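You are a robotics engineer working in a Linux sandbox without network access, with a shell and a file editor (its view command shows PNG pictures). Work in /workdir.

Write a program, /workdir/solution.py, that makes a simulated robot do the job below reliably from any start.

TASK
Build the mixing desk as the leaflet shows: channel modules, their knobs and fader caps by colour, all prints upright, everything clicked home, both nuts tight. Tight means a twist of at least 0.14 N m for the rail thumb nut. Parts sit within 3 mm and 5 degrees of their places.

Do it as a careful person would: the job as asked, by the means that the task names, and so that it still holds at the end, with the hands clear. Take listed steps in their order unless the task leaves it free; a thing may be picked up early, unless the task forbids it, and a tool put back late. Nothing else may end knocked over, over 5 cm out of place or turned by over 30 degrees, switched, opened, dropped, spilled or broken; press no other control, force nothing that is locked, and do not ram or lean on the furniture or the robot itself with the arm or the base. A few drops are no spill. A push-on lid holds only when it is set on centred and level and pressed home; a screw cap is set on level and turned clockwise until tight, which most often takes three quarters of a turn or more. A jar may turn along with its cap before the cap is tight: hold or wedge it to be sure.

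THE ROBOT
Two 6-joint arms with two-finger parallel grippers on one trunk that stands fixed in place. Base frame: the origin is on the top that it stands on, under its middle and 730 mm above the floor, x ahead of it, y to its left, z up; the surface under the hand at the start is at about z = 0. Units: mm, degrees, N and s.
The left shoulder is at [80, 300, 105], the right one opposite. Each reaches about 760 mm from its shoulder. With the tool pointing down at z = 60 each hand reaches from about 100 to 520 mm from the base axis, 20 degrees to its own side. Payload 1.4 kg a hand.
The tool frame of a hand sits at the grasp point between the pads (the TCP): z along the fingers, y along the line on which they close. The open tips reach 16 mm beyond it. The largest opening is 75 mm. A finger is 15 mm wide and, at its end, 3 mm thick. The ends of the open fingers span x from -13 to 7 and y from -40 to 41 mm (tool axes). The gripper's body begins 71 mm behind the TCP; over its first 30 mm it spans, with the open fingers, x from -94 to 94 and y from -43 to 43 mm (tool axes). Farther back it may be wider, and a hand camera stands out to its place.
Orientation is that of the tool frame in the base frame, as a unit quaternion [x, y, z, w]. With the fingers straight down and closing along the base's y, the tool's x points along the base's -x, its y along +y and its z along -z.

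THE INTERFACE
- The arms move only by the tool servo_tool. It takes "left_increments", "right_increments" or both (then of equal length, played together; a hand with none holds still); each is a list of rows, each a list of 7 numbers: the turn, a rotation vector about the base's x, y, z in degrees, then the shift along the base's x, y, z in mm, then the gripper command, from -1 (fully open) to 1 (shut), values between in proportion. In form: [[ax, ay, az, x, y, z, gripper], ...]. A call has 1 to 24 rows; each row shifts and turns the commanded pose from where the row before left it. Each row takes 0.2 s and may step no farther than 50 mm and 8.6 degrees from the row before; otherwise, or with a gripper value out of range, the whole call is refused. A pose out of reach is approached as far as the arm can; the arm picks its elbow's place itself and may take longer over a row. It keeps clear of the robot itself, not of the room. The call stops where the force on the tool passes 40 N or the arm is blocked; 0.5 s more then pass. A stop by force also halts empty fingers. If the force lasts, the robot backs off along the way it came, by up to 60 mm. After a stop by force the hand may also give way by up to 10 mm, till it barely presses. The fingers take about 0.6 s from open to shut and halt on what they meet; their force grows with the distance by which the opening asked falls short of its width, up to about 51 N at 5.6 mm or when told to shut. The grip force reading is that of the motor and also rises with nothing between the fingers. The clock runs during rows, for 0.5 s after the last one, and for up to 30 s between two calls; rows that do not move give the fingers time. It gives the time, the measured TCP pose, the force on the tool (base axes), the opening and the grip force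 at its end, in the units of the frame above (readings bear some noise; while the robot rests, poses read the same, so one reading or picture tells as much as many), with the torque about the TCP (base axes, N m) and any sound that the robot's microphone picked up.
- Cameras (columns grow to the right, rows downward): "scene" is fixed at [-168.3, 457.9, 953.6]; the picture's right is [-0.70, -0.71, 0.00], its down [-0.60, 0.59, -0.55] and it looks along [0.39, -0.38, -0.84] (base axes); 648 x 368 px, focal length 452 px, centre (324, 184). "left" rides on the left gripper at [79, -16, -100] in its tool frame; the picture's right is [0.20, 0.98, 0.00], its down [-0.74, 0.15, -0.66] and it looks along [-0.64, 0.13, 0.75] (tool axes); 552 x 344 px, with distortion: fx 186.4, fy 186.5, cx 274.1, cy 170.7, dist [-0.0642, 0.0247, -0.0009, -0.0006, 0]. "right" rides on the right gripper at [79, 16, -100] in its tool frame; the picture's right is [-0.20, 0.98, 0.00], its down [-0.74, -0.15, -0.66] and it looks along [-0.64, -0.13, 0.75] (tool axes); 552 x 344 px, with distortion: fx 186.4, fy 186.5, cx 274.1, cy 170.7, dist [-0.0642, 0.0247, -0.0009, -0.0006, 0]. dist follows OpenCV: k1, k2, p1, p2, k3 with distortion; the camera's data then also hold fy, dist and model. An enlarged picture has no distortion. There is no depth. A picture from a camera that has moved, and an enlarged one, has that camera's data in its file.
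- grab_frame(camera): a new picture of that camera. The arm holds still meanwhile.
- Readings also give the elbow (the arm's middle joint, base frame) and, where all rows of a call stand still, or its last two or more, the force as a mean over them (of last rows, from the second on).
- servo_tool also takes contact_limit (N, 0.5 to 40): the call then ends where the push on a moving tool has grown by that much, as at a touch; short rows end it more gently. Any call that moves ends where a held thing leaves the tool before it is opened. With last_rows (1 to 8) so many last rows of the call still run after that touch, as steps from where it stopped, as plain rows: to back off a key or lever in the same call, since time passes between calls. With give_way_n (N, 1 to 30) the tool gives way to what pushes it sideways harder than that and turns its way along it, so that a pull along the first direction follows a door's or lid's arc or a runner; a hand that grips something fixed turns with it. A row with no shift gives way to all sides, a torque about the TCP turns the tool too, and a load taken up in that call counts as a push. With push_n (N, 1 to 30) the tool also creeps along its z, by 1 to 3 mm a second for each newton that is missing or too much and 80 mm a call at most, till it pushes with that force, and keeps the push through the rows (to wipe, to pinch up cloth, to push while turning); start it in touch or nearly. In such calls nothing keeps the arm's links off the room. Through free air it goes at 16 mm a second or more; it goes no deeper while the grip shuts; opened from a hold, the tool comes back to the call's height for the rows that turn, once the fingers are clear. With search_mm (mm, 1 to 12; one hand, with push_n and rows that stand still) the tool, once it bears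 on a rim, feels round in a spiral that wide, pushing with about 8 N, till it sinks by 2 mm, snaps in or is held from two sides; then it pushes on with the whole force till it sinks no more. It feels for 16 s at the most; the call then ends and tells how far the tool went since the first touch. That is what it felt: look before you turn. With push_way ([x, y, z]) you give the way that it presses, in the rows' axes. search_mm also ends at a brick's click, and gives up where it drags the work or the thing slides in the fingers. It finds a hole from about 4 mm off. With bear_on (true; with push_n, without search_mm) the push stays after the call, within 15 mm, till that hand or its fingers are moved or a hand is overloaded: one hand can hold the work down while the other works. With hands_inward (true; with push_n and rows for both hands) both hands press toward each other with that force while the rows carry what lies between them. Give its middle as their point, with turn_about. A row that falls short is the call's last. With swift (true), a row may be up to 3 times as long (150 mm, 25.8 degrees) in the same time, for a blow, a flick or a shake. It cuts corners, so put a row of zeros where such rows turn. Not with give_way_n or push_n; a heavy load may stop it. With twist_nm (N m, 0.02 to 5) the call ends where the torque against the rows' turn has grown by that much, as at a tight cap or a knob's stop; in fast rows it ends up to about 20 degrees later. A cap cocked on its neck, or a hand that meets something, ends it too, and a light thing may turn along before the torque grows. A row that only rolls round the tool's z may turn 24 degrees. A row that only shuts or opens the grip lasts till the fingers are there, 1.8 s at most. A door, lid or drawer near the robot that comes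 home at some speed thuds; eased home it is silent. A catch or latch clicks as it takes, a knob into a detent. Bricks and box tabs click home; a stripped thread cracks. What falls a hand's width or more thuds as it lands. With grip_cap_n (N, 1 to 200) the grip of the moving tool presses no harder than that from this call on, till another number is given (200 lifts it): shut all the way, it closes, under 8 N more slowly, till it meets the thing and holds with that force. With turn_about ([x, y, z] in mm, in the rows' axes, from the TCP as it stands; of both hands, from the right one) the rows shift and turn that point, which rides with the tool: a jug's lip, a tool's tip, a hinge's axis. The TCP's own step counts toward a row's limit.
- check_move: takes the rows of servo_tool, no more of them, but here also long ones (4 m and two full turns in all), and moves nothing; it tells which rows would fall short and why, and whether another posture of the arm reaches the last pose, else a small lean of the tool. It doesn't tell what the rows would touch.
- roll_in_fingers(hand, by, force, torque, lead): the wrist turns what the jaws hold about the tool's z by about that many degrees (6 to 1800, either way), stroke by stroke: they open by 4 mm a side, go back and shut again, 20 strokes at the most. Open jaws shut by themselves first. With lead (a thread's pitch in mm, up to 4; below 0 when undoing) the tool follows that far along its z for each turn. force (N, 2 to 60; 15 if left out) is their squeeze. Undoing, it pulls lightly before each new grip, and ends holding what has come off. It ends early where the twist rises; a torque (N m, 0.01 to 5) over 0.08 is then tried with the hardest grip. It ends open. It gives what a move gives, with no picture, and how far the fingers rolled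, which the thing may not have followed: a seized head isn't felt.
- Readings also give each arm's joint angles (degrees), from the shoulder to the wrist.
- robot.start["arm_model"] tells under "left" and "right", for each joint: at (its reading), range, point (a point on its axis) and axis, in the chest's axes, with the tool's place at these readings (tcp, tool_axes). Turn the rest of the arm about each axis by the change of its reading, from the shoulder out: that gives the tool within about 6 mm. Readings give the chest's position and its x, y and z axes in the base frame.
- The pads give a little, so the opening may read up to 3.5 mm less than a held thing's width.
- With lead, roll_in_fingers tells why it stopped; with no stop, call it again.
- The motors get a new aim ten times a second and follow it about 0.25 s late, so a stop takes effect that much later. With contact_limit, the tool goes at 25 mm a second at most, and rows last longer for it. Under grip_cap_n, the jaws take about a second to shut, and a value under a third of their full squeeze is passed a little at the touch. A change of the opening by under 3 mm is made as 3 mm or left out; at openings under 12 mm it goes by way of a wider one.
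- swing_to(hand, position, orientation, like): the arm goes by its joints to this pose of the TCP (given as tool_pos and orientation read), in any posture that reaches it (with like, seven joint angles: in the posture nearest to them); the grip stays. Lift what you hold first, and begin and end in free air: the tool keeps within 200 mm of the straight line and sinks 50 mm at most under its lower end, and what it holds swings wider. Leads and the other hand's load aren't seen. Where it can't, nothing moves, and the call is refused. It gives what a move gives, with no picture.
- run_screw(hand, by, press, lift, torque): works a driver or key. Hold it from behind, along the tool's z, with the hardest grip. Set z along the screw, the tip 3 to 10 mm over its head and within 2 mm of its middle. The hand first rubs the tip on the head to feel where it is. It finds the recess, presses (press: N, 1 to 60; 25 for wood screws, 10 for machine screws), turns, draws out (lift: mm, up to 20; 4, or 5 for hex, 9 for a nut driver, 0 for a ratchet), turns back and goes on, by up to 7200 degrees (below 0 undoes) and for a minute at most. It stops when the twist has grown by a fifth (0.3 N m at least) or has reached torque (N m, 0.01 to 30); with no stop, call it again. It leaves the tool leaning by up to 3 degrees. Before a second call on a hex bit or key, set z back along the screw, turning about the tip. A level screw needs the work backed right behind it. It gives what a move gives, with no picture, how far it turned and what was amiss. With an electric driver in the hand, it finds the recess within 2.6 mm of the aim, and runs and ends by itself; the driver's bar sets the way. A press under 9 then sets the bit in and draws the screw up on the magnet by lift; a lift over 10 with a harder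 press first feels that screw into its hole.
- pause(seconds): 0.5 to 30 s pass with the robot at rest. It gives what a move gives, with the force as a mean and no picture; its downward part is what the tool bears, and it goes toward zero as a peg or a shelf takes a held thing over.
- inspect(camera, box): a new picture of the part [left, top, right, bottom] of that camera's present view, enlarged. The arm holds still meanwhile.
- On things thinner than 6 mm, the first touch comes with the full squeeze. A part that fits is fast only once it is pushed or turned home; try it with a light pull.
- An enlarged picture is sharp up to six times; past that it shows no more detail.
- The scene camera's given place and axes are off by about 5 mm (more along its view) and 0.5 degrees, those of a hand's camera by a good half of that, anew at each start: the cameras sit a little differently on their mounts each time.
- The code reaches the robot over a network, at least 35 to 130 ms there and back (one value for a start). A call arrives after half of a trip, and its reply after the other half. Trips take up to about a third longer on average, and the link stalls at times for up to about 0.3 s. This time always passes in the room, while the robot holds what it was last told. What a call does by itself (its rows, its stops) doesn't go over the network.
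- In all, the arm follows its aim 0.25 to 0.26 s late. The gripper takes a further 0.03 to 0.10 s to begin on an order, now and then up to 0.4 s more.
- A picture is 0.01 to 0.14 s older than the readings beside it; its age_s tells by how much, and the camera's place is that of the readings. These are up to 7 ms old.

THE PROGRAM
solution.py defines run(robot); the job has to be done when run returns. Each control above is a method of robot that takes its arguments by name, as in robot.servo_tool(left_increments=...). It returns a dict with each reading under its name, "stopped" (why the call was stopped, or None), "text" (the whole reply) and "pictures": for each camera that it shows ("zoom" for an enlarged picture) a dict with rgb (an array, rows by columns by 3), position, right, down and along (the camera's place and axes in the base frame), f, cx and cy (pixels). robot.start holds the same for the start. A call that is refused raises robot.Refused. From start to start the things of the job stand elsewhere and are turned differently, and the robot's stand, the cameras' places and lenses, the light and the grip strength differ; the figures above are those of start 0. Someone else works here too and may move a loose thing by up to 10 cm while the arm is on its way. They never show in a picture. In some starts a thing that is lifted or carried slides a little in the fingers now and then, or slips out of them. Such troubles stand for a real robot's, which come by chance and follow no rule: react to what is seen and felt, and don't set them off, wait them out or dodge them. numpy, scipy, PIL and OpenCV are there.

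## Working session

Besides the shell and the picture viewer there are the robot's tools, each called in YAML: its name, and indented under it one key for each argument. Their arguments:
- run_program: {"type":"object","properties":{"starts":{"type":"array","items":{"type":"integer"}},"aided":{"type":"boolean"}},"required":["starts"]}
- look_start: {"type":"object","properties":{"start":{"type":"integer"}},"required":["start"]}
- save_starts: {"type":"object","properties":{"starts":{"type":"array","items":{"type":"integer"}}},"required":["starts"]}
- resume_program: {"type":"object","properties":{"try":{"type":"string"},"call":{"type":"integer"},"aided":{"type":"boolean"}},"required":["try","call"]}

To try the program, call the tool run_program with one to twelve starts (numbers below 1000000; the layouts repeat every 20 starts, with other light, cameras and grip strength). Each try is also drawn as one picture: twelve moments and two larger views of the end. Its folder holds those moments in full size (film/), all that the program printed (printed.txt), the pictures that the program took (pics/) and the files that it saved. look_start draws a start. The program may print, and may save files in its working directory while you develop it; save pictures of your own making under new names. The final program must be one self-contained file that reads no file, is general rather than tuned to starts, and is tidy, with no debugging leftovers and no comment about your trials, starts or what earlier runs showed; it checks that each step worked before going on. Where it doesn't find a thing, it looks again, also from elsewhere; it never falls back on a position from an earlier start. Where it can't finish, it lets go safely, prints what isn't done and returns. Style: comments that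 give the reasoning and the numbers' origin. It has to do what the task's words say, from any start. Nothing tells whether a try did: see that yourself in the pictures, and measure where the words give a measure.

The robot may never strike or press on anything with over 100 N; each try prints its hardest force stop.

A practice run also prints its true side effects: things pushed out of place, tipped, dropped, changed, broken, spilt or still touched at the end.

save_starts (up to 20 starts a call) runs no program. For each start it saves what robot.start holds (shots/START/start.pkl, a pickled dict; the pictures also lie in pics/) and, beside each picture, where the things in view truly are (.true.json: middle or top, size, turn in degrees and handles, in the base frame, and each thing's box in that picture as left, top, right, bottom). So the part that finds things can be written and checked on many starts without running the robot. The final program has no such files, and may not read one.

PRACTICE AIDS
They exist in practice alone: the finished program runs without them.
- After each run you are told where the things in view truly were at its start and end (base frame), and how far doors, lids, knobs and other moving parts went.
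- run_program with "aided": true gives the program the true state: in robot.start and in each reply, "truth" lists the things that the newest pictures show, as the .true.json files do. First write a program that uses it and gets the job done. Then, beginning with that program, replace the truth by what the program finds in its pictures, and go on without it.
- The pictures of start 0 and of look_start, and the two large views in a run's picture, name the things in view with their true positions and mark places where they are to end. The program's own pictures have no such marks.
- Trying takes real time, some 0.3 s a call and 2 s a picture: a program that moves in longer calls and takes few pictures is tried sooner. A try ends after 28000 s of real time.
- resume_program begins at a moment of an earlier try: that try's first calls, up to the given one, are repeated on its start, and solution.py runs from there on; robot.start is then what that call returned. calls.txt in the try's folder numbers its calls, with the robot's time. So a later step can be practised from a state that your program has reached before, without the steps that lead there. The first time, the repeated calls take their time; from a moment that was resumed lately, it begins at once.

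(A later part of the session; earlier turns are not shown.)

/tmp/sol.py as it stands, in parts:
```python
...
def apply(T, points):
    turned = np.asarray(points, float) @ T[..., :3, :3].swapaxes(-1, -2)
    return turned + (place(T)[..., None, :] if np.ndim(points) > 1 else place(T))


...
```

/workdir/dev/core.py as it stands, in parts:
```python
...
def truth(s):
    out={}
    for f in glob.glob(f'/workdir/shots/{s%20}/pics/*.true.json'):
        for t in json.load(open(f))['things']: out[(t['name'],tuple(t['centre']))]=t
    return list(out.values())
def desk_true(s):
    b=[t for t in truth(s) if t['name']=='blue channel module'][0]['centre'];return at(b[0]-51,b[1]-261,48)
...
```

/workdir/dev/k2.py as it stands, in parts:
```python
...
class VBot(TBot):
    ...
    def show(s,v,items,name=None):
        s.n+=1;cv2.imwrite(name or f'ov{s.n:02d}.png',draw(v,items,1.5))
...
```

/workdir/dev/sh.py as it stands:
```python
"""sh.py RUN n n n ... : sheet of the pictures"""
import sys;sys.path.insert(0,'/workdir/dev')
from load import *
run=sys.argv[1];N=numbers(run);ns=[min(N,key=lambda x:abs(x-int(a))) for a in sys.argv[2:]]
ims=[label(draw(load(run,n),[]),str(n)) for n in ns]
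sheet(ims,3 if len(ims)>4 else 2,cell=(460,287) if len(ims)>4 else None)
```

```bash
cd /workdir; show(){ awk -v a=$2 -v b=$3 '{n=$0; sub(/^\[ *[0-9]+ c/,"",n); n=n+0} n>=a&&n<=b' runs/027_start$1/log.txt | grep -v "load\|study\|snap\| desk " | sed 's/^\[ *[0-9]* //' | cut -c1-170; }; echo 69; show 69 180 305; echo 70; show 70 394 479; echo 79; show 79 200 279
```

```text
69
c180] SEAT red module lean 0 q [-10.  13. 102.  63.   2.  -9.]
c182]   at [ 0.6 -1.2 20.4] tilt [-0. -0.] yaw -0.4 F [ 1. -1. -0.] err [ 0.1 -0.3 -1.1] t0
c184]   at [-0.5 -1.2 15.2] tilt [-0.  -0.1] yaw -0.1 F [ 2. -1. -1.] err [-0.  -0.2 -1.3] t0
c186]   at [ 0.1 -0.5 15.1] tilt [-0.1 -0.2] yaw 0.1 F [-0. -1. -2.] err [-0.4 -0.4 -1.4] t0
c191]   touch False -2.7:0 -5.2:6 -5.5:5 -7.1:7 side [-0.8 -0.6] F [ 3. -1.]
c203]   press False 0.2:5 0.2:5 0.2:5 0.2:4 0.2:5 0.2:6 0.2:5 0.2:6 0.2:6 0.2:5 0.2:4 0.2:5 side [0.7 0.1] F [1. 1.]
c204]   at [ 0.1 -0.1  4.3] tilt [-0.1  0. ] yaw -0.3 F [1. 1. 5.] err [-0.4 -0.1 -1.2] t1
c216]   press False -0.1:3 -0.2:2 -0.5:6 -0.4:8 -0.4:7 -0.4:8 -0.4:8 -0.6:7 -0.6:6 -0.6:6 -0.6:6 -0.6:7 side [0.1 0.7] F [-0. -1.]
c220]   draw_out False 0.6:-0 0.7:-4 6.1:-1 13.2:-1 side [ 0.8 -0.5] F [-0.  1.]
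c221]   at [ 1.7  0.1 16.2] tilt [-0.4  0.7] yaw -0.2 F [-0.  1. -1.] err [ 0.3  0.2 -1.5] t1
c223]   at [-0.7  1.3 14.8] tilt [-0.   0.6] yaw 0.3 F [ 1. -0. -0.] err [-0.1  0.4 -0.8] t1
c225]   at [-1.1  0.3 14.9] tilt [-0.1 -0.1] yaw -0.0 F [ 1.  0. -0.] err [ 0.4  0.3 -1.6] t0
c227]   touch False -0.5:8 side [-0.2 -0. ] F [ 3. -0.]
c239]   press False -0.3:9 -0.3:9 -0.3:9 -0.2:8 -0.2:9 -0.2:9 -0.2:8 -0.2:8 -0.2:9 -0.2:8 -0.2:7 -0.1:7 side [ 0.2 -0.1] F [-1.  0.]
c240]   at [-1.5  0.1  9.6] tilt [-0.  -0.5] yaw -0.1 F [-1.  0.  7.] err [-0.1  0.1 -0.8] t0
c243]   draw_out False 1.2:-1 1.7:-1 6.9:-1 side [-0.5 -0.6] F [ 1. -0.]
c244]   at [-1.8 -0.3 15.6] tilt [-0.2 -0.5] yaw -0.2 F [ 1. -0. -1.] err [-0.4 -0.3 -0.8] t0
c246]   at [-0.  -0.7 14.7] tilt [-0.1 -0.3] yaw -0.2 F [-1.  1. -2.] err [-0.6  0.3 -0.8] t0
c248]   at [-0.2 -0.8 14.4] tilt [ 0.  -0.1] yaw 0.2 F [ 0.  1. -0.] err [ 0.3  0.2 -1.1] t0
c250]   at [-0.2 -0.8 14.2] tilt [ 0.1 -0. ] yaw 0.1 F [-0. -0. -2.] err [ 0.3  0.2 -1.3] t1
c252]   at [ 1.   0.5 13.2] tilt [0.  0.5] yaw -0.3 F [ 2. -0. -0.] err [-0.4 -0.6 -1.4] t1
c257]   touch False -3.2:1 -5.5:5 -6.1:5 -7.0:8 side [-0.3 -1. ] F [1. 0.]
c269]   press False -0.1:5 -0.2:2 -0.5:5 -0.5:6 -0.5:4 -0.4:9 -0.2:7 -0.2:7 -0.2:7 -0.2:7 -0.2:7 -0.2:8 side [1. 1.] F [ 0. -1.]
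c270]   at [ 0.1 -0.1  3.9] tilt [-0.3  0.4] yaw -0.2 F [ 0. -1.  8.] err [-0.4 -0.1 -0.6] t1
c282]   press False -0.0:8 -0.4:9 -0.5:8 -0.5:9 -0.9:11 -1.1:11 -1.0:8 -0.8:6 -0.5:6 -0.5:6 -0.5:5 -0.5:5 side [-0.6 -1.2] F [-0.  0.]
c286]   draw_out False 0.8:-3 1.0:-1 7.0:-0 12.9:-1 side [-0.6 -0.8] F [-1. -1.]
c286] PRINT red module: it does not go in
c290]   draw_out False 1.2:-2 2.0:-1 8.1:-1 10.1:-1 side [ 1.2 -0.9] F [-0.  0.]
c290] PUT red module lean 24 at [-282.   518.5  -36.6] tilt 24.5
c295]   touch False -2.1:-1 -3.9:3 -4.4:6 side [-0.9  1.1] F [ 0. -1.]
70
c394] SEAT green module lean 1 q [22. 20. 92. 69. -0. 18.]
c396]   at [ 0.  -1.3 19.2] tilt [ 0.4 -0.4] yaw 0.4 F [1. 1. 1.] err [-0.6 -1.3 -2.2] t0
c398]   at [ 0.7 -0.1 15.4] tilt [ 0.2 -0.2] yaw -0.1 F [ 0. -0. -1.] err [-0.9 -1.2 -2.1] t1
c404]   touch False -3.1:2 -5.5:4 -7.1:4 -7.6:6 -8.3:9 side [-0.7 -0.5] F [ 1. -1.]
c405]   press False -0.7:11 side [ 1.1 -0.9] F [ 1. -1.]
c406]   at [ 0.3 -0.5  2.2] tilt [-0.2  0. ] yaw 0.3 F [ 1. -1. 11.] err [-0.2 -0.4 -2.3] t1
c418]   press False -0.6:10 -0.8:13 -1.6:12 -1.6:11 -1.6:11 -1.8:10 -1.8:10 -1.8:10 -1.8:10 -2.0:12 -1.8:9 -1.6:11 side [ 1.9 -0.6] F [0. 0.]
c423]   draw_out False 1.4:-4 1.7:-5 7.4:-2 13.1:-1 15.4:-1 side [1.3 0.9] F [-1. -1.]
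c424]   at [ 3.2  0.4 15.1] tilt [0.4 2.8] yaw 0.2 F [-1. -1. -1.] err [-0.8 -0.6 -2. ] t2
c426]   at [-0.2 -1.6 15.4] tilt [0.1 0.5] yaw 0.0 F [-1. -1. -1.] err [-0.6 -0.6 -2.2] t1
c428]   at [-0.6 -0.5 14.6] tilt [-0.3  0.2] yaw 0.1 F [ 0. -0. -0.] err [-1.1 -0.4 -1.9] t1
c430]   at [ 0.   0.2 13.8] tilt [-0.1 -0.1] yaw -0.2 F [ 1.  1. -1.] err [-1.5 -0.8 -2.7] t1
c435]   touch False -2.5:4 -4.3:3 -5.7:4 -6.3:7 side [-0.2  0. ] F [1. 0.]
c447]   press False -0.7:5 -1.0:5 -0.6:5 -0.9:3 -1.0:6 -1.4:6 -1.4:7 -1.6:4 -1.7:5 -2.1:7 -2.2:3 -2.2:6 side [ 4.6 -2. ] F [-3.  0.]
c448]   at [-0.7 -0.4  2.2] tilt [-0.4  4.5] yaw 0.2 F [-3.  0.  6.] err [-1.4 -0.3 -2.2] t3
c460]   press False -0.1:8 -0.4:10 -0.5:12 -0.8:10 -0.6:11 -0.7:10 -0.6:11 -0.5:9 -0.4:9 -0.4:9 -0.4:8 -0.3:6 side [ 1.  -1.1] F [-4.  1.]
c464]   draw_out False 1.3:-1 1.8:-6 7.8:-2 14.4:-1 side [0.7 0.6] F [1. 0.]
c464] PRINT green module: it does not go in
c467]   draw_out False 1.7:-0 2.7:-1 8.7:-1 side [6.  1.5] F [-1. -0.]
c467] PUT green module lean 24 at [-201.5 -408.   -36.6] tilt 24.5
79
c200] SEAT blue module lean 20 q [-65.  42.  57.  72. -18. -64.]
c202]   at [-1.4 -0.3 23.4] tilt [-0.2  0.2] yaw -0.3 F [ 0. -1. -1.] err [ 1.1  0.7 -1.2] t1
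c204]   at [ 0.3  0.6 13. ] tilt [ 0.4 -0. ] yaw 0.0 F [ 1. -2.  0.] err [ 0.8  0.6 -0.5] t1
c210]   touch False -1.4:2 -3.4:3 -4.1:3 -5.8:6 -6.7:7 side [1.4 0.9] F [ 0. -0.]
c212]   press False -1.2:10 -1.7:11 side [-0.9  0.5] F [-0.  0.]
c213]   at [1.7 0.3 3.3] tilt [-0.1 -0.6] yaw 0.3 F [-0.  0. 11.] err [ 1.1  0.4 -1.1] t1
c225]   press False -2.4:12 -3.7:14 -3.9:18 -5.2:20 -6.5:23 -7.3:26 -8.9:26 -11.0:26 -12.2:27 -12.7:28 -12.9:29 -12.9:30 side [-4.4  2.5] F [ 2. -1.]
c231]   draw_out False 8.7:11 10.8:1 11.7:-5 14.5:-12 22.5:-2 30.0:-2 side [ 2.8 -4.3] F [-0.  0.]
c232]   at [ 0.  -0.2 18.2] tilt [-0.8  0.6] yaw -0.1 F [-0.  0. -2.] err [ 0.6 -0.1 -1.5] t1
c234]   at [-0.1  0.6 15.5] tilt [-0.1  0.3] yaw -0.2 F [ 1. -1.  0.] err [ 0.5  0.6 -2. ] t1
c240]   touch False -2.0:1 -3.3:2 -5.3:4 -6.3:5 -6.8:8 side [1.6 1. ] F [-0. -1.]
c241]   press False -1.5:12 side [-1.3  0.2] F [-1. -1.]
c242]   at [1.  0.2 2.3] tilt [-0.1 -1.1] yaw 0.2 F [-1. -1. 12.] err [ 1.2  0.2 -1.9] t2
c254]   press False -1.9:12 -2.9:14 -3.2:18 -4.1:21 -5.5:22 -6.0:24 -6.2:25 -7.6:25 -8.1:28 -10.1:28 -11.2:28 -11.7:29 side [-3.7  2.6] F [ 3. -1.]
c259]   draw_out False 9.2:12 10.8:3 11.9:-8 13.8:-12 25.3:-0 side [ 3.  -3.6] F [ 0. -2.]
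c259] PRINT blue module: it does not go in
c263]   draw_out False -0.7:-1 -2.2:-1 4.3:-1 11.8:-1 side [-0.7  0.9] F [0. 1.]
c263] PUT blue module lean 37 at [ 50.3 265.  -26. ] tilt 32.5
c270]   touch False -2.8:-1 -5.9:-0 -7.3:2 -7.2:4 -7.6:5 side [ 4.7 -0.9] F [-3.  1.]
```

```bash
cd /workdir; cat > tools/show.sh <<'EOF'
#!/bin/bash
# show.sh RUN from to
awk -v a=$2 -v b=$3 '{n=$0; sub(/^\[ *[0-9]+ c/,"",n); n=n+0} n>=a&&n<=b' /workdir/runs/$1/log.txt | grep -v "${4:- load\|study\|snap\| desk [0-9]}" | sed 's/^\[ *[0-9]* //' | cut -c1-170
EOF
chmod +x tools/show.sh; tools/show.sh 027_start79 185 200; tools/show.sh 027_start79 279 325; echo 70; tools/show.sh 027_start70 895 965; echo 76;  tools/show.sh 027_start76 1040 1100; echo 64; tools/show.sh 027_start64 1215 1275
```

```text
c186]   press True -0.9:14 -4.3:13 side [0.  0.3] F [ 1. -1.]
c191]   on desk green module 0.81 [-0.8  0.1  0.3] tilt 0.2
c191] HOME green module True
c192] choose blue module left cost 2.6 lean 20 w 34.6 hold [-28.1   0.   21.3] 20
c200] SEAT blue module lean 20 q [-65.  42.  57.  72. -18. -64.]
c279] CHECK desk [0. 0. 0. 0. 0. 0.]
c280] SURVEY 1 blue module [ 49.4 264.2 -21. ]
c283] choose blue module left cost 3.9 lean 35 w 34.6 hold [-3.   0.  26.7] 10
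c290] SEAT blue module lean 10 q [-69.  41.  61.  75.  -9. 111.]
c293]   at [-1.6  0.7 23.8] tilt [-0.3  0.3] yaw -0.0 F [-0.  1. -1.] err [-0.  -0.3  0.3] t1
c295]   at [-0.4 -0.9 15. ] tilt [0.1 0.4] yaw 0.1 F [-0.  1. -0.] err [0.2 0.1 0.4] t1
c297]   at [ 0.1 -0.2 11.3] tilt [0.3 0.2] yaw 0.0 F [-0. -2. -0.] err [ 0.7 -0.2  0.8] t1
c299]   at [ 1.   1.6 13.4] tilt [ 0.1 -0.2] yaw 0.1 F [-1.  1. -2.] err [ 0.4 -0.4  0.9] t0
c301]   at [ 1.  -0.5 16.6] tilt [-0.3 -0.2] yaw 0.1 F [-0.  2. -1.] err [ 0.5 -0.4  0.1] t1
c303]   at [-0.   0.8 12.2] tilt [-0.  -0.1] yaw -0.1 F [-0. -1. -0.] err [-0.5 -0.2  0.8] t0
c308]   touch False -2.2:1 -4.2:4 -5.6:4 -6.7:7 side [1.5 0.4] F [-1. -1.]
c310]   press False -2.2:10 -3.1:13 side [-1.6 -0. ] F [-1.  1.]
c311]   at [0.8 0.3 3.5] tilt [ 0.9 -0.3] yaw 0.4 F [-1.  1. 13.] err [ 0.2  0.2 -0.9] t1
c315]   press True -2.4:14 -2.9:18 -4.5:19 -6.0:20 side [-2.9 -0.1] F [2. 2.]
c320]   on desk blue module 0.88 [-0.2  0.1 -0.1] tilt 0.9
c320] HOME blue module True
c321] choose rail right cost 0.5 lean 10 w 18 hold [ 0.  -2.8 25.8] 10
70
c899]   on desk blue knob 0.60 [-1.  -0.1  0.8] tilt 3.3
c899] HOME blue knob True
c900] choose red fader cap right cost 0.2 lean 1 w 15.6 hold [ 0.  0. 20.] 0
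c907] SEAT red fader cap lean 3 q [39. 24. 83. 72.  1. 35.]
c909]   at [ 1.6  0.  18.3] tilt [ 0. -0.] yaw 0.1 F [0. 1. 0.] err [-0.1 -1.  -2. ] t2
c912]   at [-0.2 -1.6 11. ] tilt [-0.4  0.2] yaw -0.3 F [0. 1. 0.] err [ 0.2 -0.6 -3.3] t2
c915]   at [ 1.6 -0.3 11.6] tilt [ 0.1 -0.2] yaw -0.4 F [0. 0. 0.] err [-0.1 -0.4 -3.7] t2
c918]   at [ 0.9 -0.6 11.8] tilt [-0.1 -0.1] yaw -0.2 F [ 0.  0. -0.] err [ 0.2 -0.6 -3.5] t2
c921]   at [ 0.5  0.4 12.4] tilt [-0.1 -0.2] yaw 0.1 F [ 0. -0. -0.] err [ 0.7 -0.6 -3.9] t2
c924]   touch False -3.0:4 -3.4:8 side [-0.5  0. ] F [1. 1.]
c925]   press False -1.3:13 side [ 1.1 -1.1] F [-1.  0.]
c927]   at [-1.6  0.3  4.9] tilt [0.  0.5] yaw 0.2 F [-1.  0. 13.] err [ 0.8 -0.7 -4.4] t2
c928]   press False -0.5:16 side [ 0.4 -0.3] F [-2. -1.]
c932]   draw_out False 1.8:3 2.0:3 7.6:0 9.7:0 side [ 0.1 -0. ] F [-1. -0.]
c934]   at [-0.9  0.5 13.3] tilt [1.2 1. ] yaw -0.1 F [-1. -0.  0.] err [ 0.5 -0.7 -4. ] t2
c937]   at [ 1.5 -2.1 12.7] tilt [-0.2  0. ] yaw 0.1 F [1. 0. 0.] err [ 0.8 -0.1 -3.6] t2
c940]   at [-0.  -0.6 11.7] tilt [-0.2  0.1] yaw 0.0 F [-0.  0.  1.] err [ 1.3 -0.6 -3.6] t2
c943]   touch False -2.5:4 -3.0:8 side [-0.9 -0.2] F [1. 0.]
c944]   press False -0.6:15 side [ 1.2 -1.1] F [1. 0.]
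c946]   at [-0.9  0.   4.7] tilt [-0.1  0. ] yaw 0.1 F [ 1.  0. 15.] err [ 1.4 -0.9 -4.6] t2
c947]   press False -0.6:19 side [ 0.1 -0.5] F [0. 0.]
c951]   draw_out False 1.1:8 1.5:5 5.3:-0 10.8:1 side [-0.3  0.9] F [-0. -0.]
c951] PRINT red fader cap: it does not go in
c955]   draw_out False 0.0:0 0.0:0 3.7:-1 10.1:-1 side [ 0.2 -1.9] F [-1. -1.]
c955] PUT red fader cap lean 2 at [-155. -385.  -47.] tilt 0.0
c960]   touch False -1.6:-1 -3.8:1 -4.2:6 side [ 0.6 -0.6] F [ 0. -0.]
76
c1040]   on desk phones knob 0.87 [1.1 0.  0.6] tilt 0.7
c1040] HOME phones knob True
c1041] choose aerial right cost 2.6 lean 29 w 12.2 hold [-3.  -5.2 35.4] 30
c1050] SEAT aerial lean 31 q [44. 40. 61. 49. 15. 28.]
c1052]   at [ 0.5  0.4 26.7] tilt [ 0.2 -0.1]  F [0. 0. 0.] 
c1054]   at [-0.   0.1 18.6] tilt [-0.   0.1]  F [1. 1. 1.] 
c1058]   touch False -0.5:3 -1.2:6 -1.6:7 side [-0.2  0.8] F [-0.  0.]
c1060]   press False -1.8:10 -2.5:12 side [-1.7 -1.5] F [-0.  1.]
c1061]   at [-1.5 -0.  11.7] tilt [-0.1  0.3]  F [-0.  1. 12.] 
c1068]   press False -1.0:15 -2.1:17 -4.1:21 -5.5:25 -9.3:24 -10.9:27 -11.8:31 side [-3.5 -2.8] F [-0.  0.]
c1072]   draw_out False 12.2:11 15.0:0 17.3:-1 20.9:-0 side [5.7 3.4] F [-2. -1.]
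c1073]   at [-0.5 -0.7 17.5] tilt [ 0.1 -0.3]  F [-2. -1. -0.] 
c1076]   touch False -1.7:5 -2.3:8 side [0.2 0.3] F [-0. -0.]
c1077]   press False -2.4:14 side [-1.9 -0.8] F [1. 2.]
c1078]   at [-0.8 -0.1 11.7] tilt [ 0.3 -0.1]  F [ 1.  2. 14.] 
c1084]   press False -1.6:17 -4.0:19 -5.2:22 -7.2:25 -10.8:25 -11.8:30 side [-4.6 -2.1] F [1. 1.]
c1088]   draw_out False 12.0:12 14.3:5 17.4:-0 19.9:-1 side [6.9 2.1] F [-1. -1.]
c1088] PRINT aerial: it does not go in
c1092]   draw_out False -0.6:-1 -1.1:-1 5.1:-1 10.1:-1 side [2.1 0.5] F [-1. -1.]
c1092] PUT aerial lean 43 at [-187.7 -535.   -33.5] tilt 74.0
c1097]   touch False -3.0:3 -3.1:6 side [ 0.5 -0.3] F [-1. -1.]
64
c1223] SEAT aerial lean 49 q [  2.  37.  86.  61.  51. -85.]
c1227]   SLID aerial [ 0.5 -2.6  0.4 -5.9  1.8  9.7] up [ 0.8 -0.  -0.7]
c1227]   at [-3.7  0.1 11.3] tilt [ 2.7 -0.7]  F [-0. -0.  2.] 
c1229]   at [ 0.3 -0.1 18.5] tilt [ 0.5 -0.1]  F [-0. -0. -0.] 
c1242]   touch False -2.7:-0 -5.4:0 -7.6:-1 -10.7:1 -11.2:3 -11.4:3 -11.7:4 -12.3:4 -12.5:3 -12.7:6 -13.3:5 -13.9:8 side [-0.1 -2.9] F [-1.  3.]
c1243]   press False -1.6:14 side [-0.1  0.9] F [1. 1.]
c1244]   at [ 1.4 -6.   2.4] tilt [-3.6 -0.1]  F [ 1.  1. 14.] 
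c1250] STOPPED stopped in row 2 (left hand): the arm was blocked; the commanded pose is now the measured one
c1250]   press False -1.3:18 -2.1:22 -3.1:24 -4.4:26 -4.7:27 side [-1.3 -1. ] F [-0.  0.]
c1250] PRINT aerial: the left arm was stopped: stopped in row 2 (left hand): the arm was blocked; the commanded pose is now the measured one
c1258]   draw_out False -0.4:3 -0.4:3 1.0:1 1.1:-0 7.2:0 12.9:0 19.1:-0 23.8:-1 side [-0.4  2.1] F [-1. -0.]
c1258] PUT aerial lean 38 at [-86.  540.  -40.6] tilt 90.0
c1265]   touch False -2.5:-0 -4.8:-0 -6.6:0 -9.0:3 -9.5:6 side [1.2 1.2] F [-3. -1.]
c1275] CHECK desk [0. 0. 0. 0. 0. 0.]
```

```bash
cd /workdir; grep -h "press True" runs/027_*/log.txt | wc -l; python - <<'EOF'
import re,glob,collections,numpy as np
D=collections.defaultdict(list)
for f in sorted(glob.glob('/workdir/runs/027*/log.txt')):
    name=None
    for l in open(f):
        t=l.split('] ',1)[1]
        if t.startswith('SEAT'): name=re.match(r'SEAT (.*) lean',t)[1]
        elif t.startswith('  press True'):
            F=[float(x.split(':')[1]) for x in t.split('side')[0].split()[2:]]
            D[name.split()[-1] if 'module' in name or 'cap' in name else name].append(int(max(F)))
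for k,v in D.items(): print(k,sorted(v))
EOF
```

```text
152
module [10, 11, 11, 12, 12, 13, 13, 13, 13, 13, 13, 13, 13, 14, 14, 14, 14, 14, 14, 14, 14, 14, 14, 14, 14, 14, 15, 15, 15, 15, 15, 15, 15, 15, 16, 16, 16, 17, 17, 18, 18, 20, 20, 21]
red knob [10, 11, 13, 13, 13, 13, 15, 16, 17, 17, 20]
yellow knob [11, 13, 14, 14, 14, 14, 15, 16, 16, 17, 19]
green knob [12, 12, 14, 14, 15, 15, 16, 17, 17, 18, 20]
blue knob [10, 10, 12, 13, 13, 14, 15, 16, 16, 16, 20]
cap [8, 8, 8, 8, 9, 9, 9, 9, 9, 10, 10, 10, 11, 11, 11, 12, 12, 13, 15, 16]
battery [16, 16, 16, 18, 18, 18, 18, 18, 18]
meter [8, 8, 12, 12, 13, 13, 14, 14, 14]
master knob [13, 14, 14, 14, 16, 16, 16, 17, 18]
phones knob [13, 14, 15, 15, 15, 16, 16, 16, 20]
aerial [11, 11, 13, 13, 14, 14, 15, 19]
```

```bash
cd /workdir; grep -n "battery" runs/027_start75/log.txt | grep -v snapshot | cut -c1-170 | tail -32; echo; grep -n "battery" runs/027_start64/log.txt | grep -v snapshot | cut -c1-170 | tail -22
```

```text
453:[ 2268 c856] PUT battery lean 42 at [-191.1 -491.4   -9.3] tilt 98.0
456:[ 2294 c872] SURVEY 1 battery [-175.  -483.7  -11. ]
457:[ 2300 c875] study battery 875 True [-178.4 -483.8  -15. ] tilt 89.7 ev [135. 133. 133. 134.]
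458:[ 2304 c877] study battery 877 True [-179.5 -482.2  -15. ] tilt 90.4 ev [283. 268. 268. 280.]
459:[ 2307 c879] study battery 879 True [-181.1 -486.5  -14.2] tilt 90.1 ev [327. 369. 370. 479.]
460:[ 2308 c879] choose battery right cost 17.3 lean 10 w 33.8 hold [-0.  11.8 11.9] 100
461:[ 2312 c881] study battery 881 True [-179.3 -484.8  -13.7] tilt 90.3 ev [369. 462. 462. 649.]
463:[ 2321 c887] PUT battery lean 10 at [-268.7  108.5  -12.6] tilt 90.0
466:[ 2345 c900] SURVEY 1 battery [-280.9  114.7  -14.2]
467:[ 2350 c903] study battery 903 True [-281.2  114.7  -17.4] tilt 88.8 ev [124. 123. 124. 125.]
468:[ 2355 c905] study battery 905 True [-280.3  116.6  -15.3] tilt 90.0 ev [248. 182. 200. 249.]
469:[ 2360 c907] study battery 907 True [-285.2  115.4  -15.9] tilt 89.6 ev [382. 246. 256. 384.]
470:[ 2372 c911] study battery 911 True [-278.4  114.5  -16.1] tilt 89.5 ev [594. 381. 391. 459.]
471:[ 2373 c911] choose battery right cost 18.2 lean 0 w 33.8 hold [-0. 26. 14.] 90
472:[ 2384 c915] study battery 915 True [-280.4  113.5  -14.9] tilt 89.6 ev [793. 481. 493. 505.]
474:[ 2391 c921] PUT battery lean 0 at [-243.7  133.5  -12.6] tilt 90.0
477:[ 2405 c932] SURVEY 1 battery [-254.6  137.3  -15.2]
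478:[ 2410 c935] study battery 935 True [-256.5  137.9  -14.5] tilt 89.6 ev [199. 107. 106.  45.]
479:[ 2410 c935] choose battery left cost 10.9 lean 50 w 33.8 hold [-0.  24.9 27. ] 40
480:[ 2431 c940] study battery 940 True [-253.6  139.1  -15.3] tilt 90.0 ev [387. 217. 215.  97.]
482:[ 2439 c945]   SLID battery [-0.5 16.5 -0.9  2.7  1.  11.8] up [ 0.8  0.  -0.6]
483:[ 2439 c945] PUT battery lean 26 at [  1.4 428.8 -12.9] tilt 82.0
486:[ 2477 c961] SURVEY 1 battery [ -2.1 440.8 -18.8]
487:[ 2482 c964] study battery 964 True [ 64.8 455.7 -35.9] tilt 179.1 ev [125.  48.  41. 127.]
488:[ 2487 c966] study battery 966 True [ 62.6 457.  -36. ] tilt 179.4 ev [280. 114.  86. 281.]
489:[ 2491 c968] study battery 968 True [ 64.8 457.8 -35.9] tilt 179.6 ev [382. 165. 101. 383.]
490:[ 2496 c970] study battery 970 True [ 63.3 452.5 -36.4] tilt 179.6 ev [495. 194. 150. 501.]
491:[ 2499 c972] study battery 972 True [ 66.1 453.  -35.9] tilt 179.4 ev [640. 254. 207. 645.]
492:[ 2500 c972] choose battery left cost 63.0 lean 1 w 33.8 hold [ 0. -0.  2.] 180
493:[ 2504 c974] study battery 974 True [ 65.1 455.5 -36.3] tilt 179.0 ev [785. 321. 279. 788.]
495:[ 2510 c979] PUT battery lean 1 at [ -5. 490. -21.] tilt 180.0
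497:[ 2525 c989] PRINT SKIP battery

458:[ 2407 c900] choose battery right cost 41.8 lean 30 w 26.0 hold [ 6.  39.4 13. ] 90
459:[ 2412 c902] study battery 902 True [ 180.5 -289.6   -3.6] tilt 91.2 ev [431. 325. 315. 271.]
461:[ 2423 c909] PUT battery lean 30 at [-192.   -10.   -12.6] tilt 90.0
464:[ 2445 c919] SURVEY 1 battery [-204.9  -11.1  -13.7]
465:[ 2452 c922] study battery 922 True [-205.2  -12.3  -16.1] tilt 89.5 ev [188. 115. 115.  71.]
466:[ 2452 c922] choose battery left cost 13.1 lean 1 w 33.8 hold [-0. 12. 14.] 90
467:[ 2466 c925] study battery 925 True [-204.4  -14.6  -16.5] tilt 90.0 ev [394. 241. 240. 132.]
469:[ 2474 c931] PUT battery lean 0 at [-92.  515.  -12.6] tilt 90.0
472:[ 2493 c943] SURVEY 1 battery [-101.3  519.4  -16.6]
473:[ 2499 c946] study battery 946 True [-100.7  519.4  -20.2] tilt 89.9 ev [184.  94.  94.  29.]
474:[ 2499 c946] choose battery left cost 8.7 lean 50 w 33.8 hold [-0.  24.9 27. ] 40
475:[ 2507 c949] study battery 949 True [-102.5  521.4  -16. ] tilt 90.2 ev [345. 174. 174.  61.]
477:[ 2515 c956] PRINT battery: it is not to be seen between the fingers
479:[ 2524 c962] PUT battery lean 50 at [-76.5 496.1 -37.3] tilt 33.0
483:[ 2570 c983] SURVEY 1 battery [-71.5 492.7 -29. ]
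484:[ 2584 c986] study battery 986 True [-75.1 493.3 -30. ] tilt 33.8 ev [167. 124. 125.  76.]
485:[ 2593 c988] study battery 988 True [-73.2 490.6 -31. ] tilt 34.9 ev [366. 202. 204. 130.]
486:[ 2593 c988] choose battery left cost 3.9 lean 36 w 33.8 hold [-0.   3.  30.7] 10
487:[ 2602 c991] study battery 991 True [-72.2 494.5 -29.9] tilt 36.0 ev [585. 310. 312. 185.]
489:[ 2612 c997] SEAT battery lean 10 q [ -22.   41.   62.   76.   11. -110.]
567:[ 2862 c1072]   on desk battery 0.77 [ 0.9  0.1 -0.7] tilt 1.5
568:[ 2862 c1072] HOME battery True
```

```bash
cd /workdir; grep -n "battery" runs/027_start75/log.txt | grep -v snapshot | cut -c1-170 | head -12; echo; grep -n "battery" runs/027_start64/log.txt | grep -v snapshot | cut -c1-170 | head -14;  grep -h -B3 -A1 "STOPPED" runs/027_*/log.txt | grep "STOPPED\|PRINT" | cut -c1-150; cat tools/tab.py | head -20
```

```text
10:[  187 c71] study battery 71 True [ 150.  -405.7  -36.5] tilt 179.4 ev [119.  45.  95. 115.]
30:[  308 c120] study battery 120 True [ 152.1 -399.4  -35.1] tilt 179.2 ev [249. 120. 147. 244.]
31:[  314 c122] study battery 122 True [ 148.5 -408.4  -34.7] tilt 179.2 ev [379. 154. 239. 375.]
32:[  320 c124] study battery 124 True [ 151.8 -404.2  -35. ] tilt 179.4 ev [537. 219. 320. 531.]
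33:[  324 c126] study battery 126 True [ 151.7 -405.   -34.9] tilt 179.3 ev [673. 265. 419. 669.]
450:[ 2247 c845] choose battery right cost 16.0 lean 41 w 33.8 hold [ 0.  -7.7  4.8] 140
451:[ 2259 c849] study battery 849 True [ 148.9 -403.2  -34.4] tilt 179.4 ev [785. 291. 461. 781.]
453:[ 2268 c856] PUT battery lean 42 at [-191.1 -491.4   -9.3] tilt 98.0
456:[ 2294 c872] SURVEY 1 battery [-175.  -483.7  -11. ]
457:[ 2300 c875] study battery 875 True [-178.4 -483.8  -15. ] tilt 89.7 ev [135. 133. 133. 134.]
458:[ 2304 c877] study battery 877 True [-179.5 -482.2  -15. ] tilt 90.4 ev [283. 268. 268. 280.]
459:[ 2307 c879] study battery 879 True [-181.1 -486.5  -14.2] tilt 90.1 ev [327. 369. 370. 479.]

20:[  313 c98] study battery 98 True [ 160.  -289.1  -16. ] tilt 1.1 ev [218. 125. 125.  49.]
448:[ 2340 c871] choose battery right cost 12.1 lean 19 w 70.0 hold [ 5.   0.  26.6] 20
449:[ 2352 c875] study battery 875 True [ 160.  -290.   -15.3] tilt 1.0 ev [430. 199. 208.  93.]
450:[ 2368 c882] PRINT battery: it is not between the fingers as it should be
454:[ 2393 c894] study battery 894 False [ 158.6 -291.   -16.5] tilt 1.6 ev [0. 0. 0. 0.]
455:[ 2393 c894] SURVEY 1 battery [ 158.6 -291.   -16.5]
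456:[ 2399 c897] study battery 897 True [ 179.7 -288.8   -5.1] tilt 90.2 ev [112. 106. 103. 111.]
457:[ 2406 c900] study battery 900 True [ 178.4 -290.6   -4.8] tilt 90.2 ev [324. 224. 220. 160.]
458:[ 2407 c900] choose battery right cost 41.8 lean 30 w 26.0 hold [ 6.  39.4 13. ] 90
459:[ 2412 c902] study battery 902 True [ 180.5 -289.6   -3.6] tilt 91.2 ev [431. 325. 315. 271.]
461:[ 2423 c909] PUT battery lean 30 at [-192.   -10.   -12.6] tilt 90.0
464:[ 2445 c919] SURVEY 1 battery [-204.9  -11.1  -13.7]
465:[ 2452 c922] study battery 922 True [-205.2  -12.3  -16.1] tilt 89.5 ev [188. 115. 115.  71.]
466:[ 2452 c922] choose battery left cost 13.1 lean 1 w 33.8 hold [-0. 12. 14.] 90
[ 1198 c425] STOPPED stopped in row 20 (left hand): the torque grew by the amount asked; the commanded pose is now the measured one
[ 1225 c431] STOPPED stopped in row 3 (left hand): the torque grew by the amount asked; the commanded pose is now the measured one
[ 1635 c545] STOPPED stopped in row 10 (left hand): the torque grew by the amount asked; the commanded pose is now the measured one
[ 1664 c553] STOPPED stopped in row 3 (left hand): the torque grew by the amount asked; the commanded pose is now the measured one
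[ 1318 c468] STOPPED stopped in row 10 (left hand): the torque grew by the amount asked; the commanded pose is now the measured one
[ 1341 c474] STOPPED stopped in row 4 (left hand): the torque grew by the amount asked; the commanded pose is now the measured one
[ 1668 c571] STOPPED stopped in row 6 (right hand): the torque grew by the amount asked; the commanded pose is now the measured one
[ 1383 c648] STOPPED stopped in row 2 (left hand): the force on the tool passed its limit at 41 N (the readings are from after the stop); the commande
[ 1383 c648] PRINT green module: the left arm was stopped: stopped in row 2 (left hand): the force on the tool passed its limit at 41 N (the readings 
[ 1455 c691] STOPPED stopped in row 5 (left hand): the force on the tool passed its limit at 44 N (the readings are from after the stop); the commande
[ 1455 c691] PRINT green module: the left arm was stopped: stopped in row 5 (left hand): the force on the tool passed its limit at 44 N (the readings 
[ 2157 c1009] STOPPED stopped in row 2 (right hand): the force on the tool passed its limit at 40 N (the readings are from after the stop); the comman
[ 2157 c1009] PRINT battery: the right arm was stopped: stopped in row 2 (right hand): the force on the tool passed its limit at 40 N (the readings ar
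[ 1257 c470] STOPPED stopped in row 7 (left hand): the torque grew by the amount asked; the commanded pose is now the measured one
[ 1399 c523] STOPPED stopped in row 13 (left hand): the torque grew by the amount asked; the commanded pose is now the measured one
[ 1676 c587] STOPPED stopped in row 13 (left hand): the torque grew by the amount asked; the commanded pose is now the measured one
[ 1687 c591] STOPPED stopped in row 4 (left hand): the torque grew by the amount asked; the commanded pose is now the measured one
[ 3309 c1250] STOPPED stopped in row 2 (left hand): the arm was blocked; the commanded pose is now the measured one
[ 1052 c465] STOPPED stopped in row 6 (left hand): the torque grew by the amount asked; the commanded pose is now the measured one
[ 1366 c516] STOPPED stopped in row 20 (left hand): the torque grew by the amount asked; the commanded pose is now the measured one
[ 1380 c521] STOPPED stopped in row 3 (left hand): the torque grew by the amount asked; the commanded pose is now the measured one
[ 1786 c639] STOPPED stopped in row 5 (left hand): the torque grew by the amount asked; the commanded pose is now the measured one
[  314 c125] STOPPED stopped in row 4 (left hand): the held thing left the tool; the commanded pose is now the measured one
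[  314 c125] PRINT red module: the left arm was stopped: stopped in row 4 (left hand): the held thing left the tool; the commanded pose is now the mea
[  774 c319] STOPPED stopped in row 19 (left hand): the torque grew by the amount asked; the commanded pose is now the measured one
[  998 c358] STOPPED stopped in row 9 (left hand): the torque grew by the amount asked; the commanded pose is now the measured one
[ 1396 c439] STOPPED stopped in row 20 (left hand): the torque grew by the amount asked; the commanded pose is now the measured one
[ 1417 c444] STOPPED stopped in row 3 (left hand): the torque grew by the amount asked; the commanded pose is now the measured one
[ 1623 c532] STOPPED stopped in row 22 (left hand): the held thing left the tool; the commanded pose is now the measured one
[ 1623 c532] PRINT green knob: the left arm was stopped: stopped in row 22 (left hand): the held thing left the tool; the commanded pose is now the me
[ 1403 c557] STOPPED stopped in row 12 (left hand): the torque grew by the amount asked; the commanded pose is now the measured one
[ 1460 c571] STOPPED stopped in row 4 (left hand): the torque grew by the amount asked; the commanded pose is now the measured one
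[ 1769 c649] STOPPED stopped in row 20 (left hand): the torque grew by the amount asked; the commanded pose is now the measured one
[ 1796 c655] STOPPED stopped in row 3 (left hand): the torque grew by the amount asked; the commanded pose is now the measured one
[ 3389 c1303] PRINT master knob: the desk is not where it was
[ 3404 c1307] STOPPED stopped in row 4 (right hand): the force on the tool passed its limit at 46 N (the readings are from after the stop); the comman
[ 3415 c1313] PRINT TIME CAP
[ 2194 c683] STOPPED stopped in row 9 (right hand): the torque grew by the amount asked; the commanded pose is now the measured one
[ 2594 c763] STOPPED stopped in row 9 (right hand): the torque grew by the amount asked; the commanded pose is now the measured one
[ 3233 c1016] STOPPED stopped in row 8 (left hand): the held thing left the tool; the commanded pose is now the measured one
[ 3233 c1016] PRINT yellow fader cap: the left arm was stopped: stopped in row 8 (left hand): the held thing left the tool; the commanded pose is now 
[  949 c360] STOPPED stopped in row 11 (left hand): the torque grew by the amount asked; the commanded pose is now the measured one
[ 1080 c415] STOPPED stopped in row 4 (left hand): the torque grew by the amount asked; the commanded pose is now the measured one
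[ 1387 c469] STOPPED stopped in row 8 (left hand): the torque grew by the amount asked; the commanded pose is now the measured one
[ 1146 c426] STOPPED stopped in row 11 (left hand): the torque grew by the amount asked; the commanded pose is now the measured one
[ 1174 c433] STOPPED stopped in row 3 (left hand): the torque grew by the amount asked; the commanded pose is now the measured one
[ 1377 c532] STOPPED stopped in row 20 (right hand): the torque grew by the amount asked; the commanded pose is now the measured one
[ 1601 c569] STOPPED stopped in row 20 (right hand): the torque grew by the amount asked; the commanded pose is now the measured one
[ 1614 c574] STOPPED stopped in row 3 (right hand): the torque grew by the amount asked; the commanded pose is now the measured one
[ 1412 c444] STOPPED stopped in row 14 (left hand): the torque grew by the amount asked; the commanded pose is now the measured one
[ 1425 c448] STOPPED stopped in row 4 (left hand): the torque grew by the amount asked; the commanded pose is now the measured one
[ 1787 c542] STOPPED stopped in row 5 (right hand): the torque grew by the amount asked; the commanded pose is now the measured one
[ 1897 c586] STOPPED stopped in row 7 (right hand): the held thing left the tool; the commanded pose is now the measured one
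[ 1897 c586] PRINT red knob: the right arm was stopped: stopped in row 7 (right hand): the held thing left the tool; the commanded pose is now the mea
[ 2380 c803] STOPPED stopped in row 14 (left hand): the held thing left the tool; the commanded pose is now the measured one
[ 1097 c445] STOPPED stopped in row 8 (left hand): the torque grew by the amount asked; the commanded pose is now the measured one
[ 1144 c456] STOPPED stopped in row 4 (left hand): the torque grew by the amount asked; the commanded pose is now the measured one
[ 1223 c495] STOPPED stopped in row 4 (right hand): the torque grew by the amount asked; the commanded pose is now the measured one
[ 1494 c550] STOPPED stopped in row 10 (right hand): the torque grew by the amount asked; the commanded pose is now the measured one
[ 1962 c781] STOPPED stopped in row 16 (left hand): the held thing left the tool; the commanded pose is now the measured one
[ 1962 c781] PRINT green fader cap: the left arm was stopped: stopped in row 16 (left hand): the held thing left the tool; the commanded pose is now t
[ 2139 c865] STOPPED stopped in row 9 (left hand): the held thing left the tool; the commanded pose is now the measured one
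[ 2139 c865] PRINT blue fader cap: the left arm was stopped: stopped in row 9 (left hand): the held thing left the tool; the commanded pose is now the
[ 2184 c887] STOPPED stopped in row 13 (left hand): the held thing left the tool; the commanded pose is now the measured one
[ 2184 c887] PRINT blue fader cap: the left arm was stopped: stopped in row 13 (left hand): the held thing left the tool; the commanded pose is now th
import json,collections,pickle
D=collections.defaultdict(list)
for s in range(20):
    seen={}
    for c in ('scene','left','right'):
        for t in json.load(open(f'shots/{s}/pics/000_{c}.true.json'))['things']:
            seen[(t['name'],tuple(t['centre']))]=t
    for (n,c),t in seen.items(): D[n].append((s,t))
    d=pickle.load(open(f'shots/{s}/start.pkl','rb'))
    print(s,len(seen),d['left_tool_pos'],d['left_orientation'],d['right_tool_pos'],d['right_orientation'])
for n,l in sorted(D.items()):
    print(n,l[0][1]['size'],set(k for s,t in l for k in t))
    print('  '+'; '.join(f"{s}:{t['centre'][0]:.0f},{t['centre'][1]:.0f},{t['centre'][2]:.0f} y{t['yaw']:.0f}"+(f" T{t['tilt']}" if t['tilt'] else '') for s,t in l))
```

```bash
cd /workdir/dev; python - <<'EOF'
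from core import *
for s in range(20):
    D=desk_true(s);out=[]
    for t in truth(s):
        c=apply(inv(D),t['centre'])
        if t['name'] in('plug-in battery pack','level meter module','stub aerial') or t['tilt']>5 : out.append(f"{t['name'][:14]} {c.astype(int)} y{t['yaw']:.0f} t{t['tilt']}")
    print(s,'; '.join(sorted(out)))
EOF
python sh.py 027_start64 98 875 882 897
```

```text
0 green channel  [-180 -184  -39] y-89 t87; level meter mo [ 105 -207  -19] y-90 t0; plug-in batter [  86 -366  -24] y83 t28; yellow channel [-134 -368  -39] y-7 t90
1 green fader ca [-180  281  -34] y124 t28; level meter mo [ 143 -244  -21] y66 t0; red fader cap [-179  144  -34] y-101 t42
2 level meter mo [ 105 -207  -19] y-90 t0; plug-in batter [   2 -264  -19] y89 t0; red channel kn [-183 -225  -39] y89 t90; stub aerial [  25 -319   11] y-90 t0
3 blue channel k [-189 -278  -39] y90 t87; green channel  [ 28 411 -22] y90 t94; level meter mo [ 105 -207  -19] y-90 t0
4 green channel  [-212 -189  -39] y117 t180; level meter mo [ 105 -207  -19] y-90 t0; module clamp r [-207  -12  -39] y77 t90
5 level meter mo [ 105 -207  -19] y-90 t0; module clamp r [-209  -17  -32] y58 t6; plug-in batter [ 160 -304  -21] y67 t90; yellow fader c [-179  395  -34] y-127 t30
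6 level meter mo [ 118 -199  -19] y-55 t0; plug-in batter [ 179 -314  -19] y-65 t0
7 green channel  [-186 -145  -39] y-89 t90; level meter mo [ 149 -222  -23] y173 t23; module clamp r [-199   15  -31] y-122 t7; red fader cap [-180  137  -34] y-75 t37; yellow fader c [-84 414 -34] y-26 t32
8 green channel  [ 43 407 -21] y67 t90; level meter mo [ 105 -207  -19] y-90 t0; plug-in batter [  99 -280  -18] y-91 t6
9 green channel  [ 29 420 -23] y90 t83; level meter mo [ 105 -207  -19] y-90 t0; plug-in batter [ 180 -260  -19] y130 t0; red channel kn [-185 -245  -39] y94 t90; yellow fader c [-179  342  -34] y43 t30
10 blue fader cap [-178  311  -33] y-114 t33; level meter mo [  93 -208  -19] y52 t0
11 level meter mo [ 105 -207  -19] y-90 t0; plug-in batter [ 170 -288  -19] y96 t0; stub aerial [  25 -319   11] y-90 t0; yellow channel [-106 -376  -39] y5 t87
12 level meter mo [ 105 -207  -19] y-90 t0; module clamp r [-188  -19  -30] y117 t8; plug-in batter [ 167 -326  -19] y121 t0; yellow fader c [-183  399  -40] y29 t90
13 level meter mo [ 155 -220  -21] y-179 t0; module clamp r [-195   28  -31] y59 t7; plug-in batter [ 164 -375  -32] y-176 t33
14 level meter mo [ 179 -232  -21] y-5 t0
15 level meter mo [ 105 -207  -19] y-90 t0; module clamp r [-184   36  -31] y-105 t12
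16 green fader ca [-179  305  -34] y-55 t29; level meter mo [  70 -206  -23] y-135 t23; module clamp r [-198  -47  -31] y-131 t6; plug-in batter [ 185 -390  -31] y43 t90; stub aerial [  25 -319   11] y-90 t0
17 level meter mo [ 105 -207  -19] y-90 t0; module clamp r [-196  -52  -32] y73 t9; plug-in batter [ 187 -346  -19] y31 t0
18 level meter mo [ 105 -207  -19] y-90 t0; module clamp r [-201  106  -31] y58 t6; plug-in batter [ 200 -225  -19] y2 t0
19 blue channel k [-183 -273  -39] y-77 t90; green fader ca [-186  242  -40] y30 t90; level meter mo [ 105 -207  -19] y-90 t0; plug-in batter [ 146 -337  -22] y-58 t35; yellow fader c [-105  431  -40] y-86 t90
```

View /workdir/view/a.png

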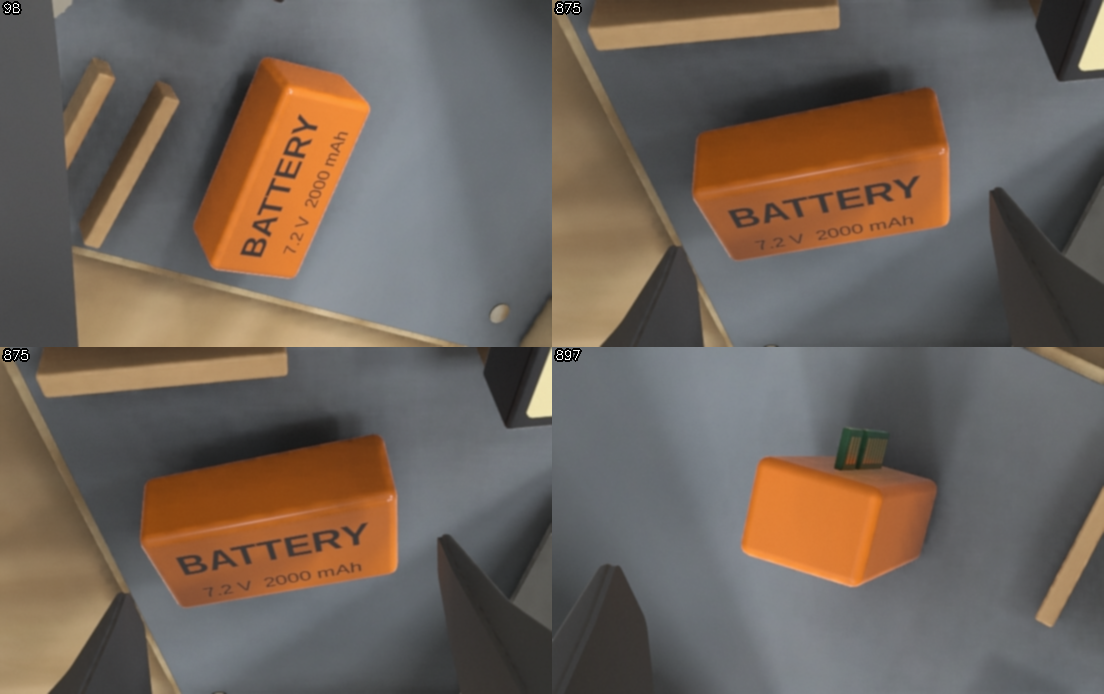

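```bash
cd /workdir; tools/show.sh 027_start69 1290 1313 "zzz"; for s in 60 67 79 75; do echo == $s; grep -B5 "cannot reach\|no hand can\|right nut: it is not" runs/027_start$s/log.txt | grep -v snapshot | sed 's/^\[ *[0-9]* //' | cut -c1-150; done
```

```text
c1290] CHECK desk [0. 0. 0. 0. 0. 0.]
c1290] PRINT SKIP meter
c1291] snapshot 1291 master knob
c1291] choose master knob right cost 0.0 lean 1 w 33.2 hold [ 0.   0.  21.7] 0
c1293] study master knob 1293 True [ -43.6 -289.5  -30.1] tilt 0.8 ev [133.  -7.]
c1301]   load 1301 f666 0.61 228 [ 1.2  2.  -0.1  0.2  0.6 -0.3] | 0.62 228  33.4
c1301] SEAT master knob lean 3 q [ 45.  28.  81.  71.   3. 106.]
c1303]   load 1303 f300 0.73 228 [ 0.1  0.1 -0.1 -0.1  0.1 -0.1] | 0.73 226  33.4
c1303] PRINT master knob: the desk is not where it was
c1305]   draw_out False 0.1:-1 0.5:1 side [-0.2  0.1] F [0. 1.]
c1305] PUT master knob lean 3 at [  20. -460.  -47.] tilt 0.0
c1307] STOPPED stopped in row 4 (right hand): the force on the tool passed its limit at 46 N (the readings are from after the stop); the commanded pose is now the measure
c1313] PRINT TIME CAP
== 60
c626] choose green knob right cost 7.3 lean 36 w 17.0 hold [-2.9 10.7 17.5] 50
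c629] study green knob 629 True [-181.  -183.4  -39.8] tilt 92.2 ev [109.  16.]
c629] choose green knob right cost 9.6 lean 32 w 17.0 hold [-2.7 10.  14.2] 60
c631] study green knob 631 True [-180.9 -183.4  -39.8] tilt 92.4 ev [144.  36.]
c634] PRINT green knob: the right arm cannot reach
== 67
c621]   on desk blue knob 0.63 [ 0. -0.  0.] tilt 1.3
c621] HOME blue knob True
c622] choose red fader cap left cost 3.7 lean 26 w 15.6 hold [-2.1 -0.  19.8] 10
c627] study red fader cap 627 True [-183.1  136.4  -35.7] tilt 32.1 ev [128.  90.  88.  94.]
c632] PRINT red fader cap: the left arm cannot reach
--
c929]   on desk phones knob 0.80 [ 0.3 -0.6  0.7] tilt 0.9
c929] HOME phones knob True
c930] choose aerial left cost 6.8 lean 40 w 12.2 hold [-3.9  6.7 34.2] 40
c935] study aerial 935 True [  28.1 -325.7   21.5] tilt 0.5 ev [411. -19.]
c938] PRINT aerial: the left arm cannot reach
== 79
c843]   touch True -3.8:1 -6.8:-0 -9.5:4 -10.8:7 side [ 0.5 -0.3] F [1. 1.]
c848]   desk 848 0.66 2749 [ 0.   0.1 -0.1  0.3 -0.7  0.8]
c848]   on desk green fader cap 0.83 [-0.4 -0.8 -2.1] tilt 3.2
c848] HOME green fader cap True
c849] PRINT blue fader cap: no hand can get at it
== 75
c440] HOME left nut True
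c441] choose right nut right cost 0.2 lean 10 w 21.8 hold [-1.  -1.8 21. ] 10
c445] study right nut 445 True [  48.6 -252.9  -28.9] tilt 0.5 ev [135.  56.]
c450]   load 450 f878 0.47 117 [ 0.   0.1  0.1  1.1 -0.3  0.6] | 0.49 117  20.5
c450] PRINT right nut: it is not to be seen between the fingers
```

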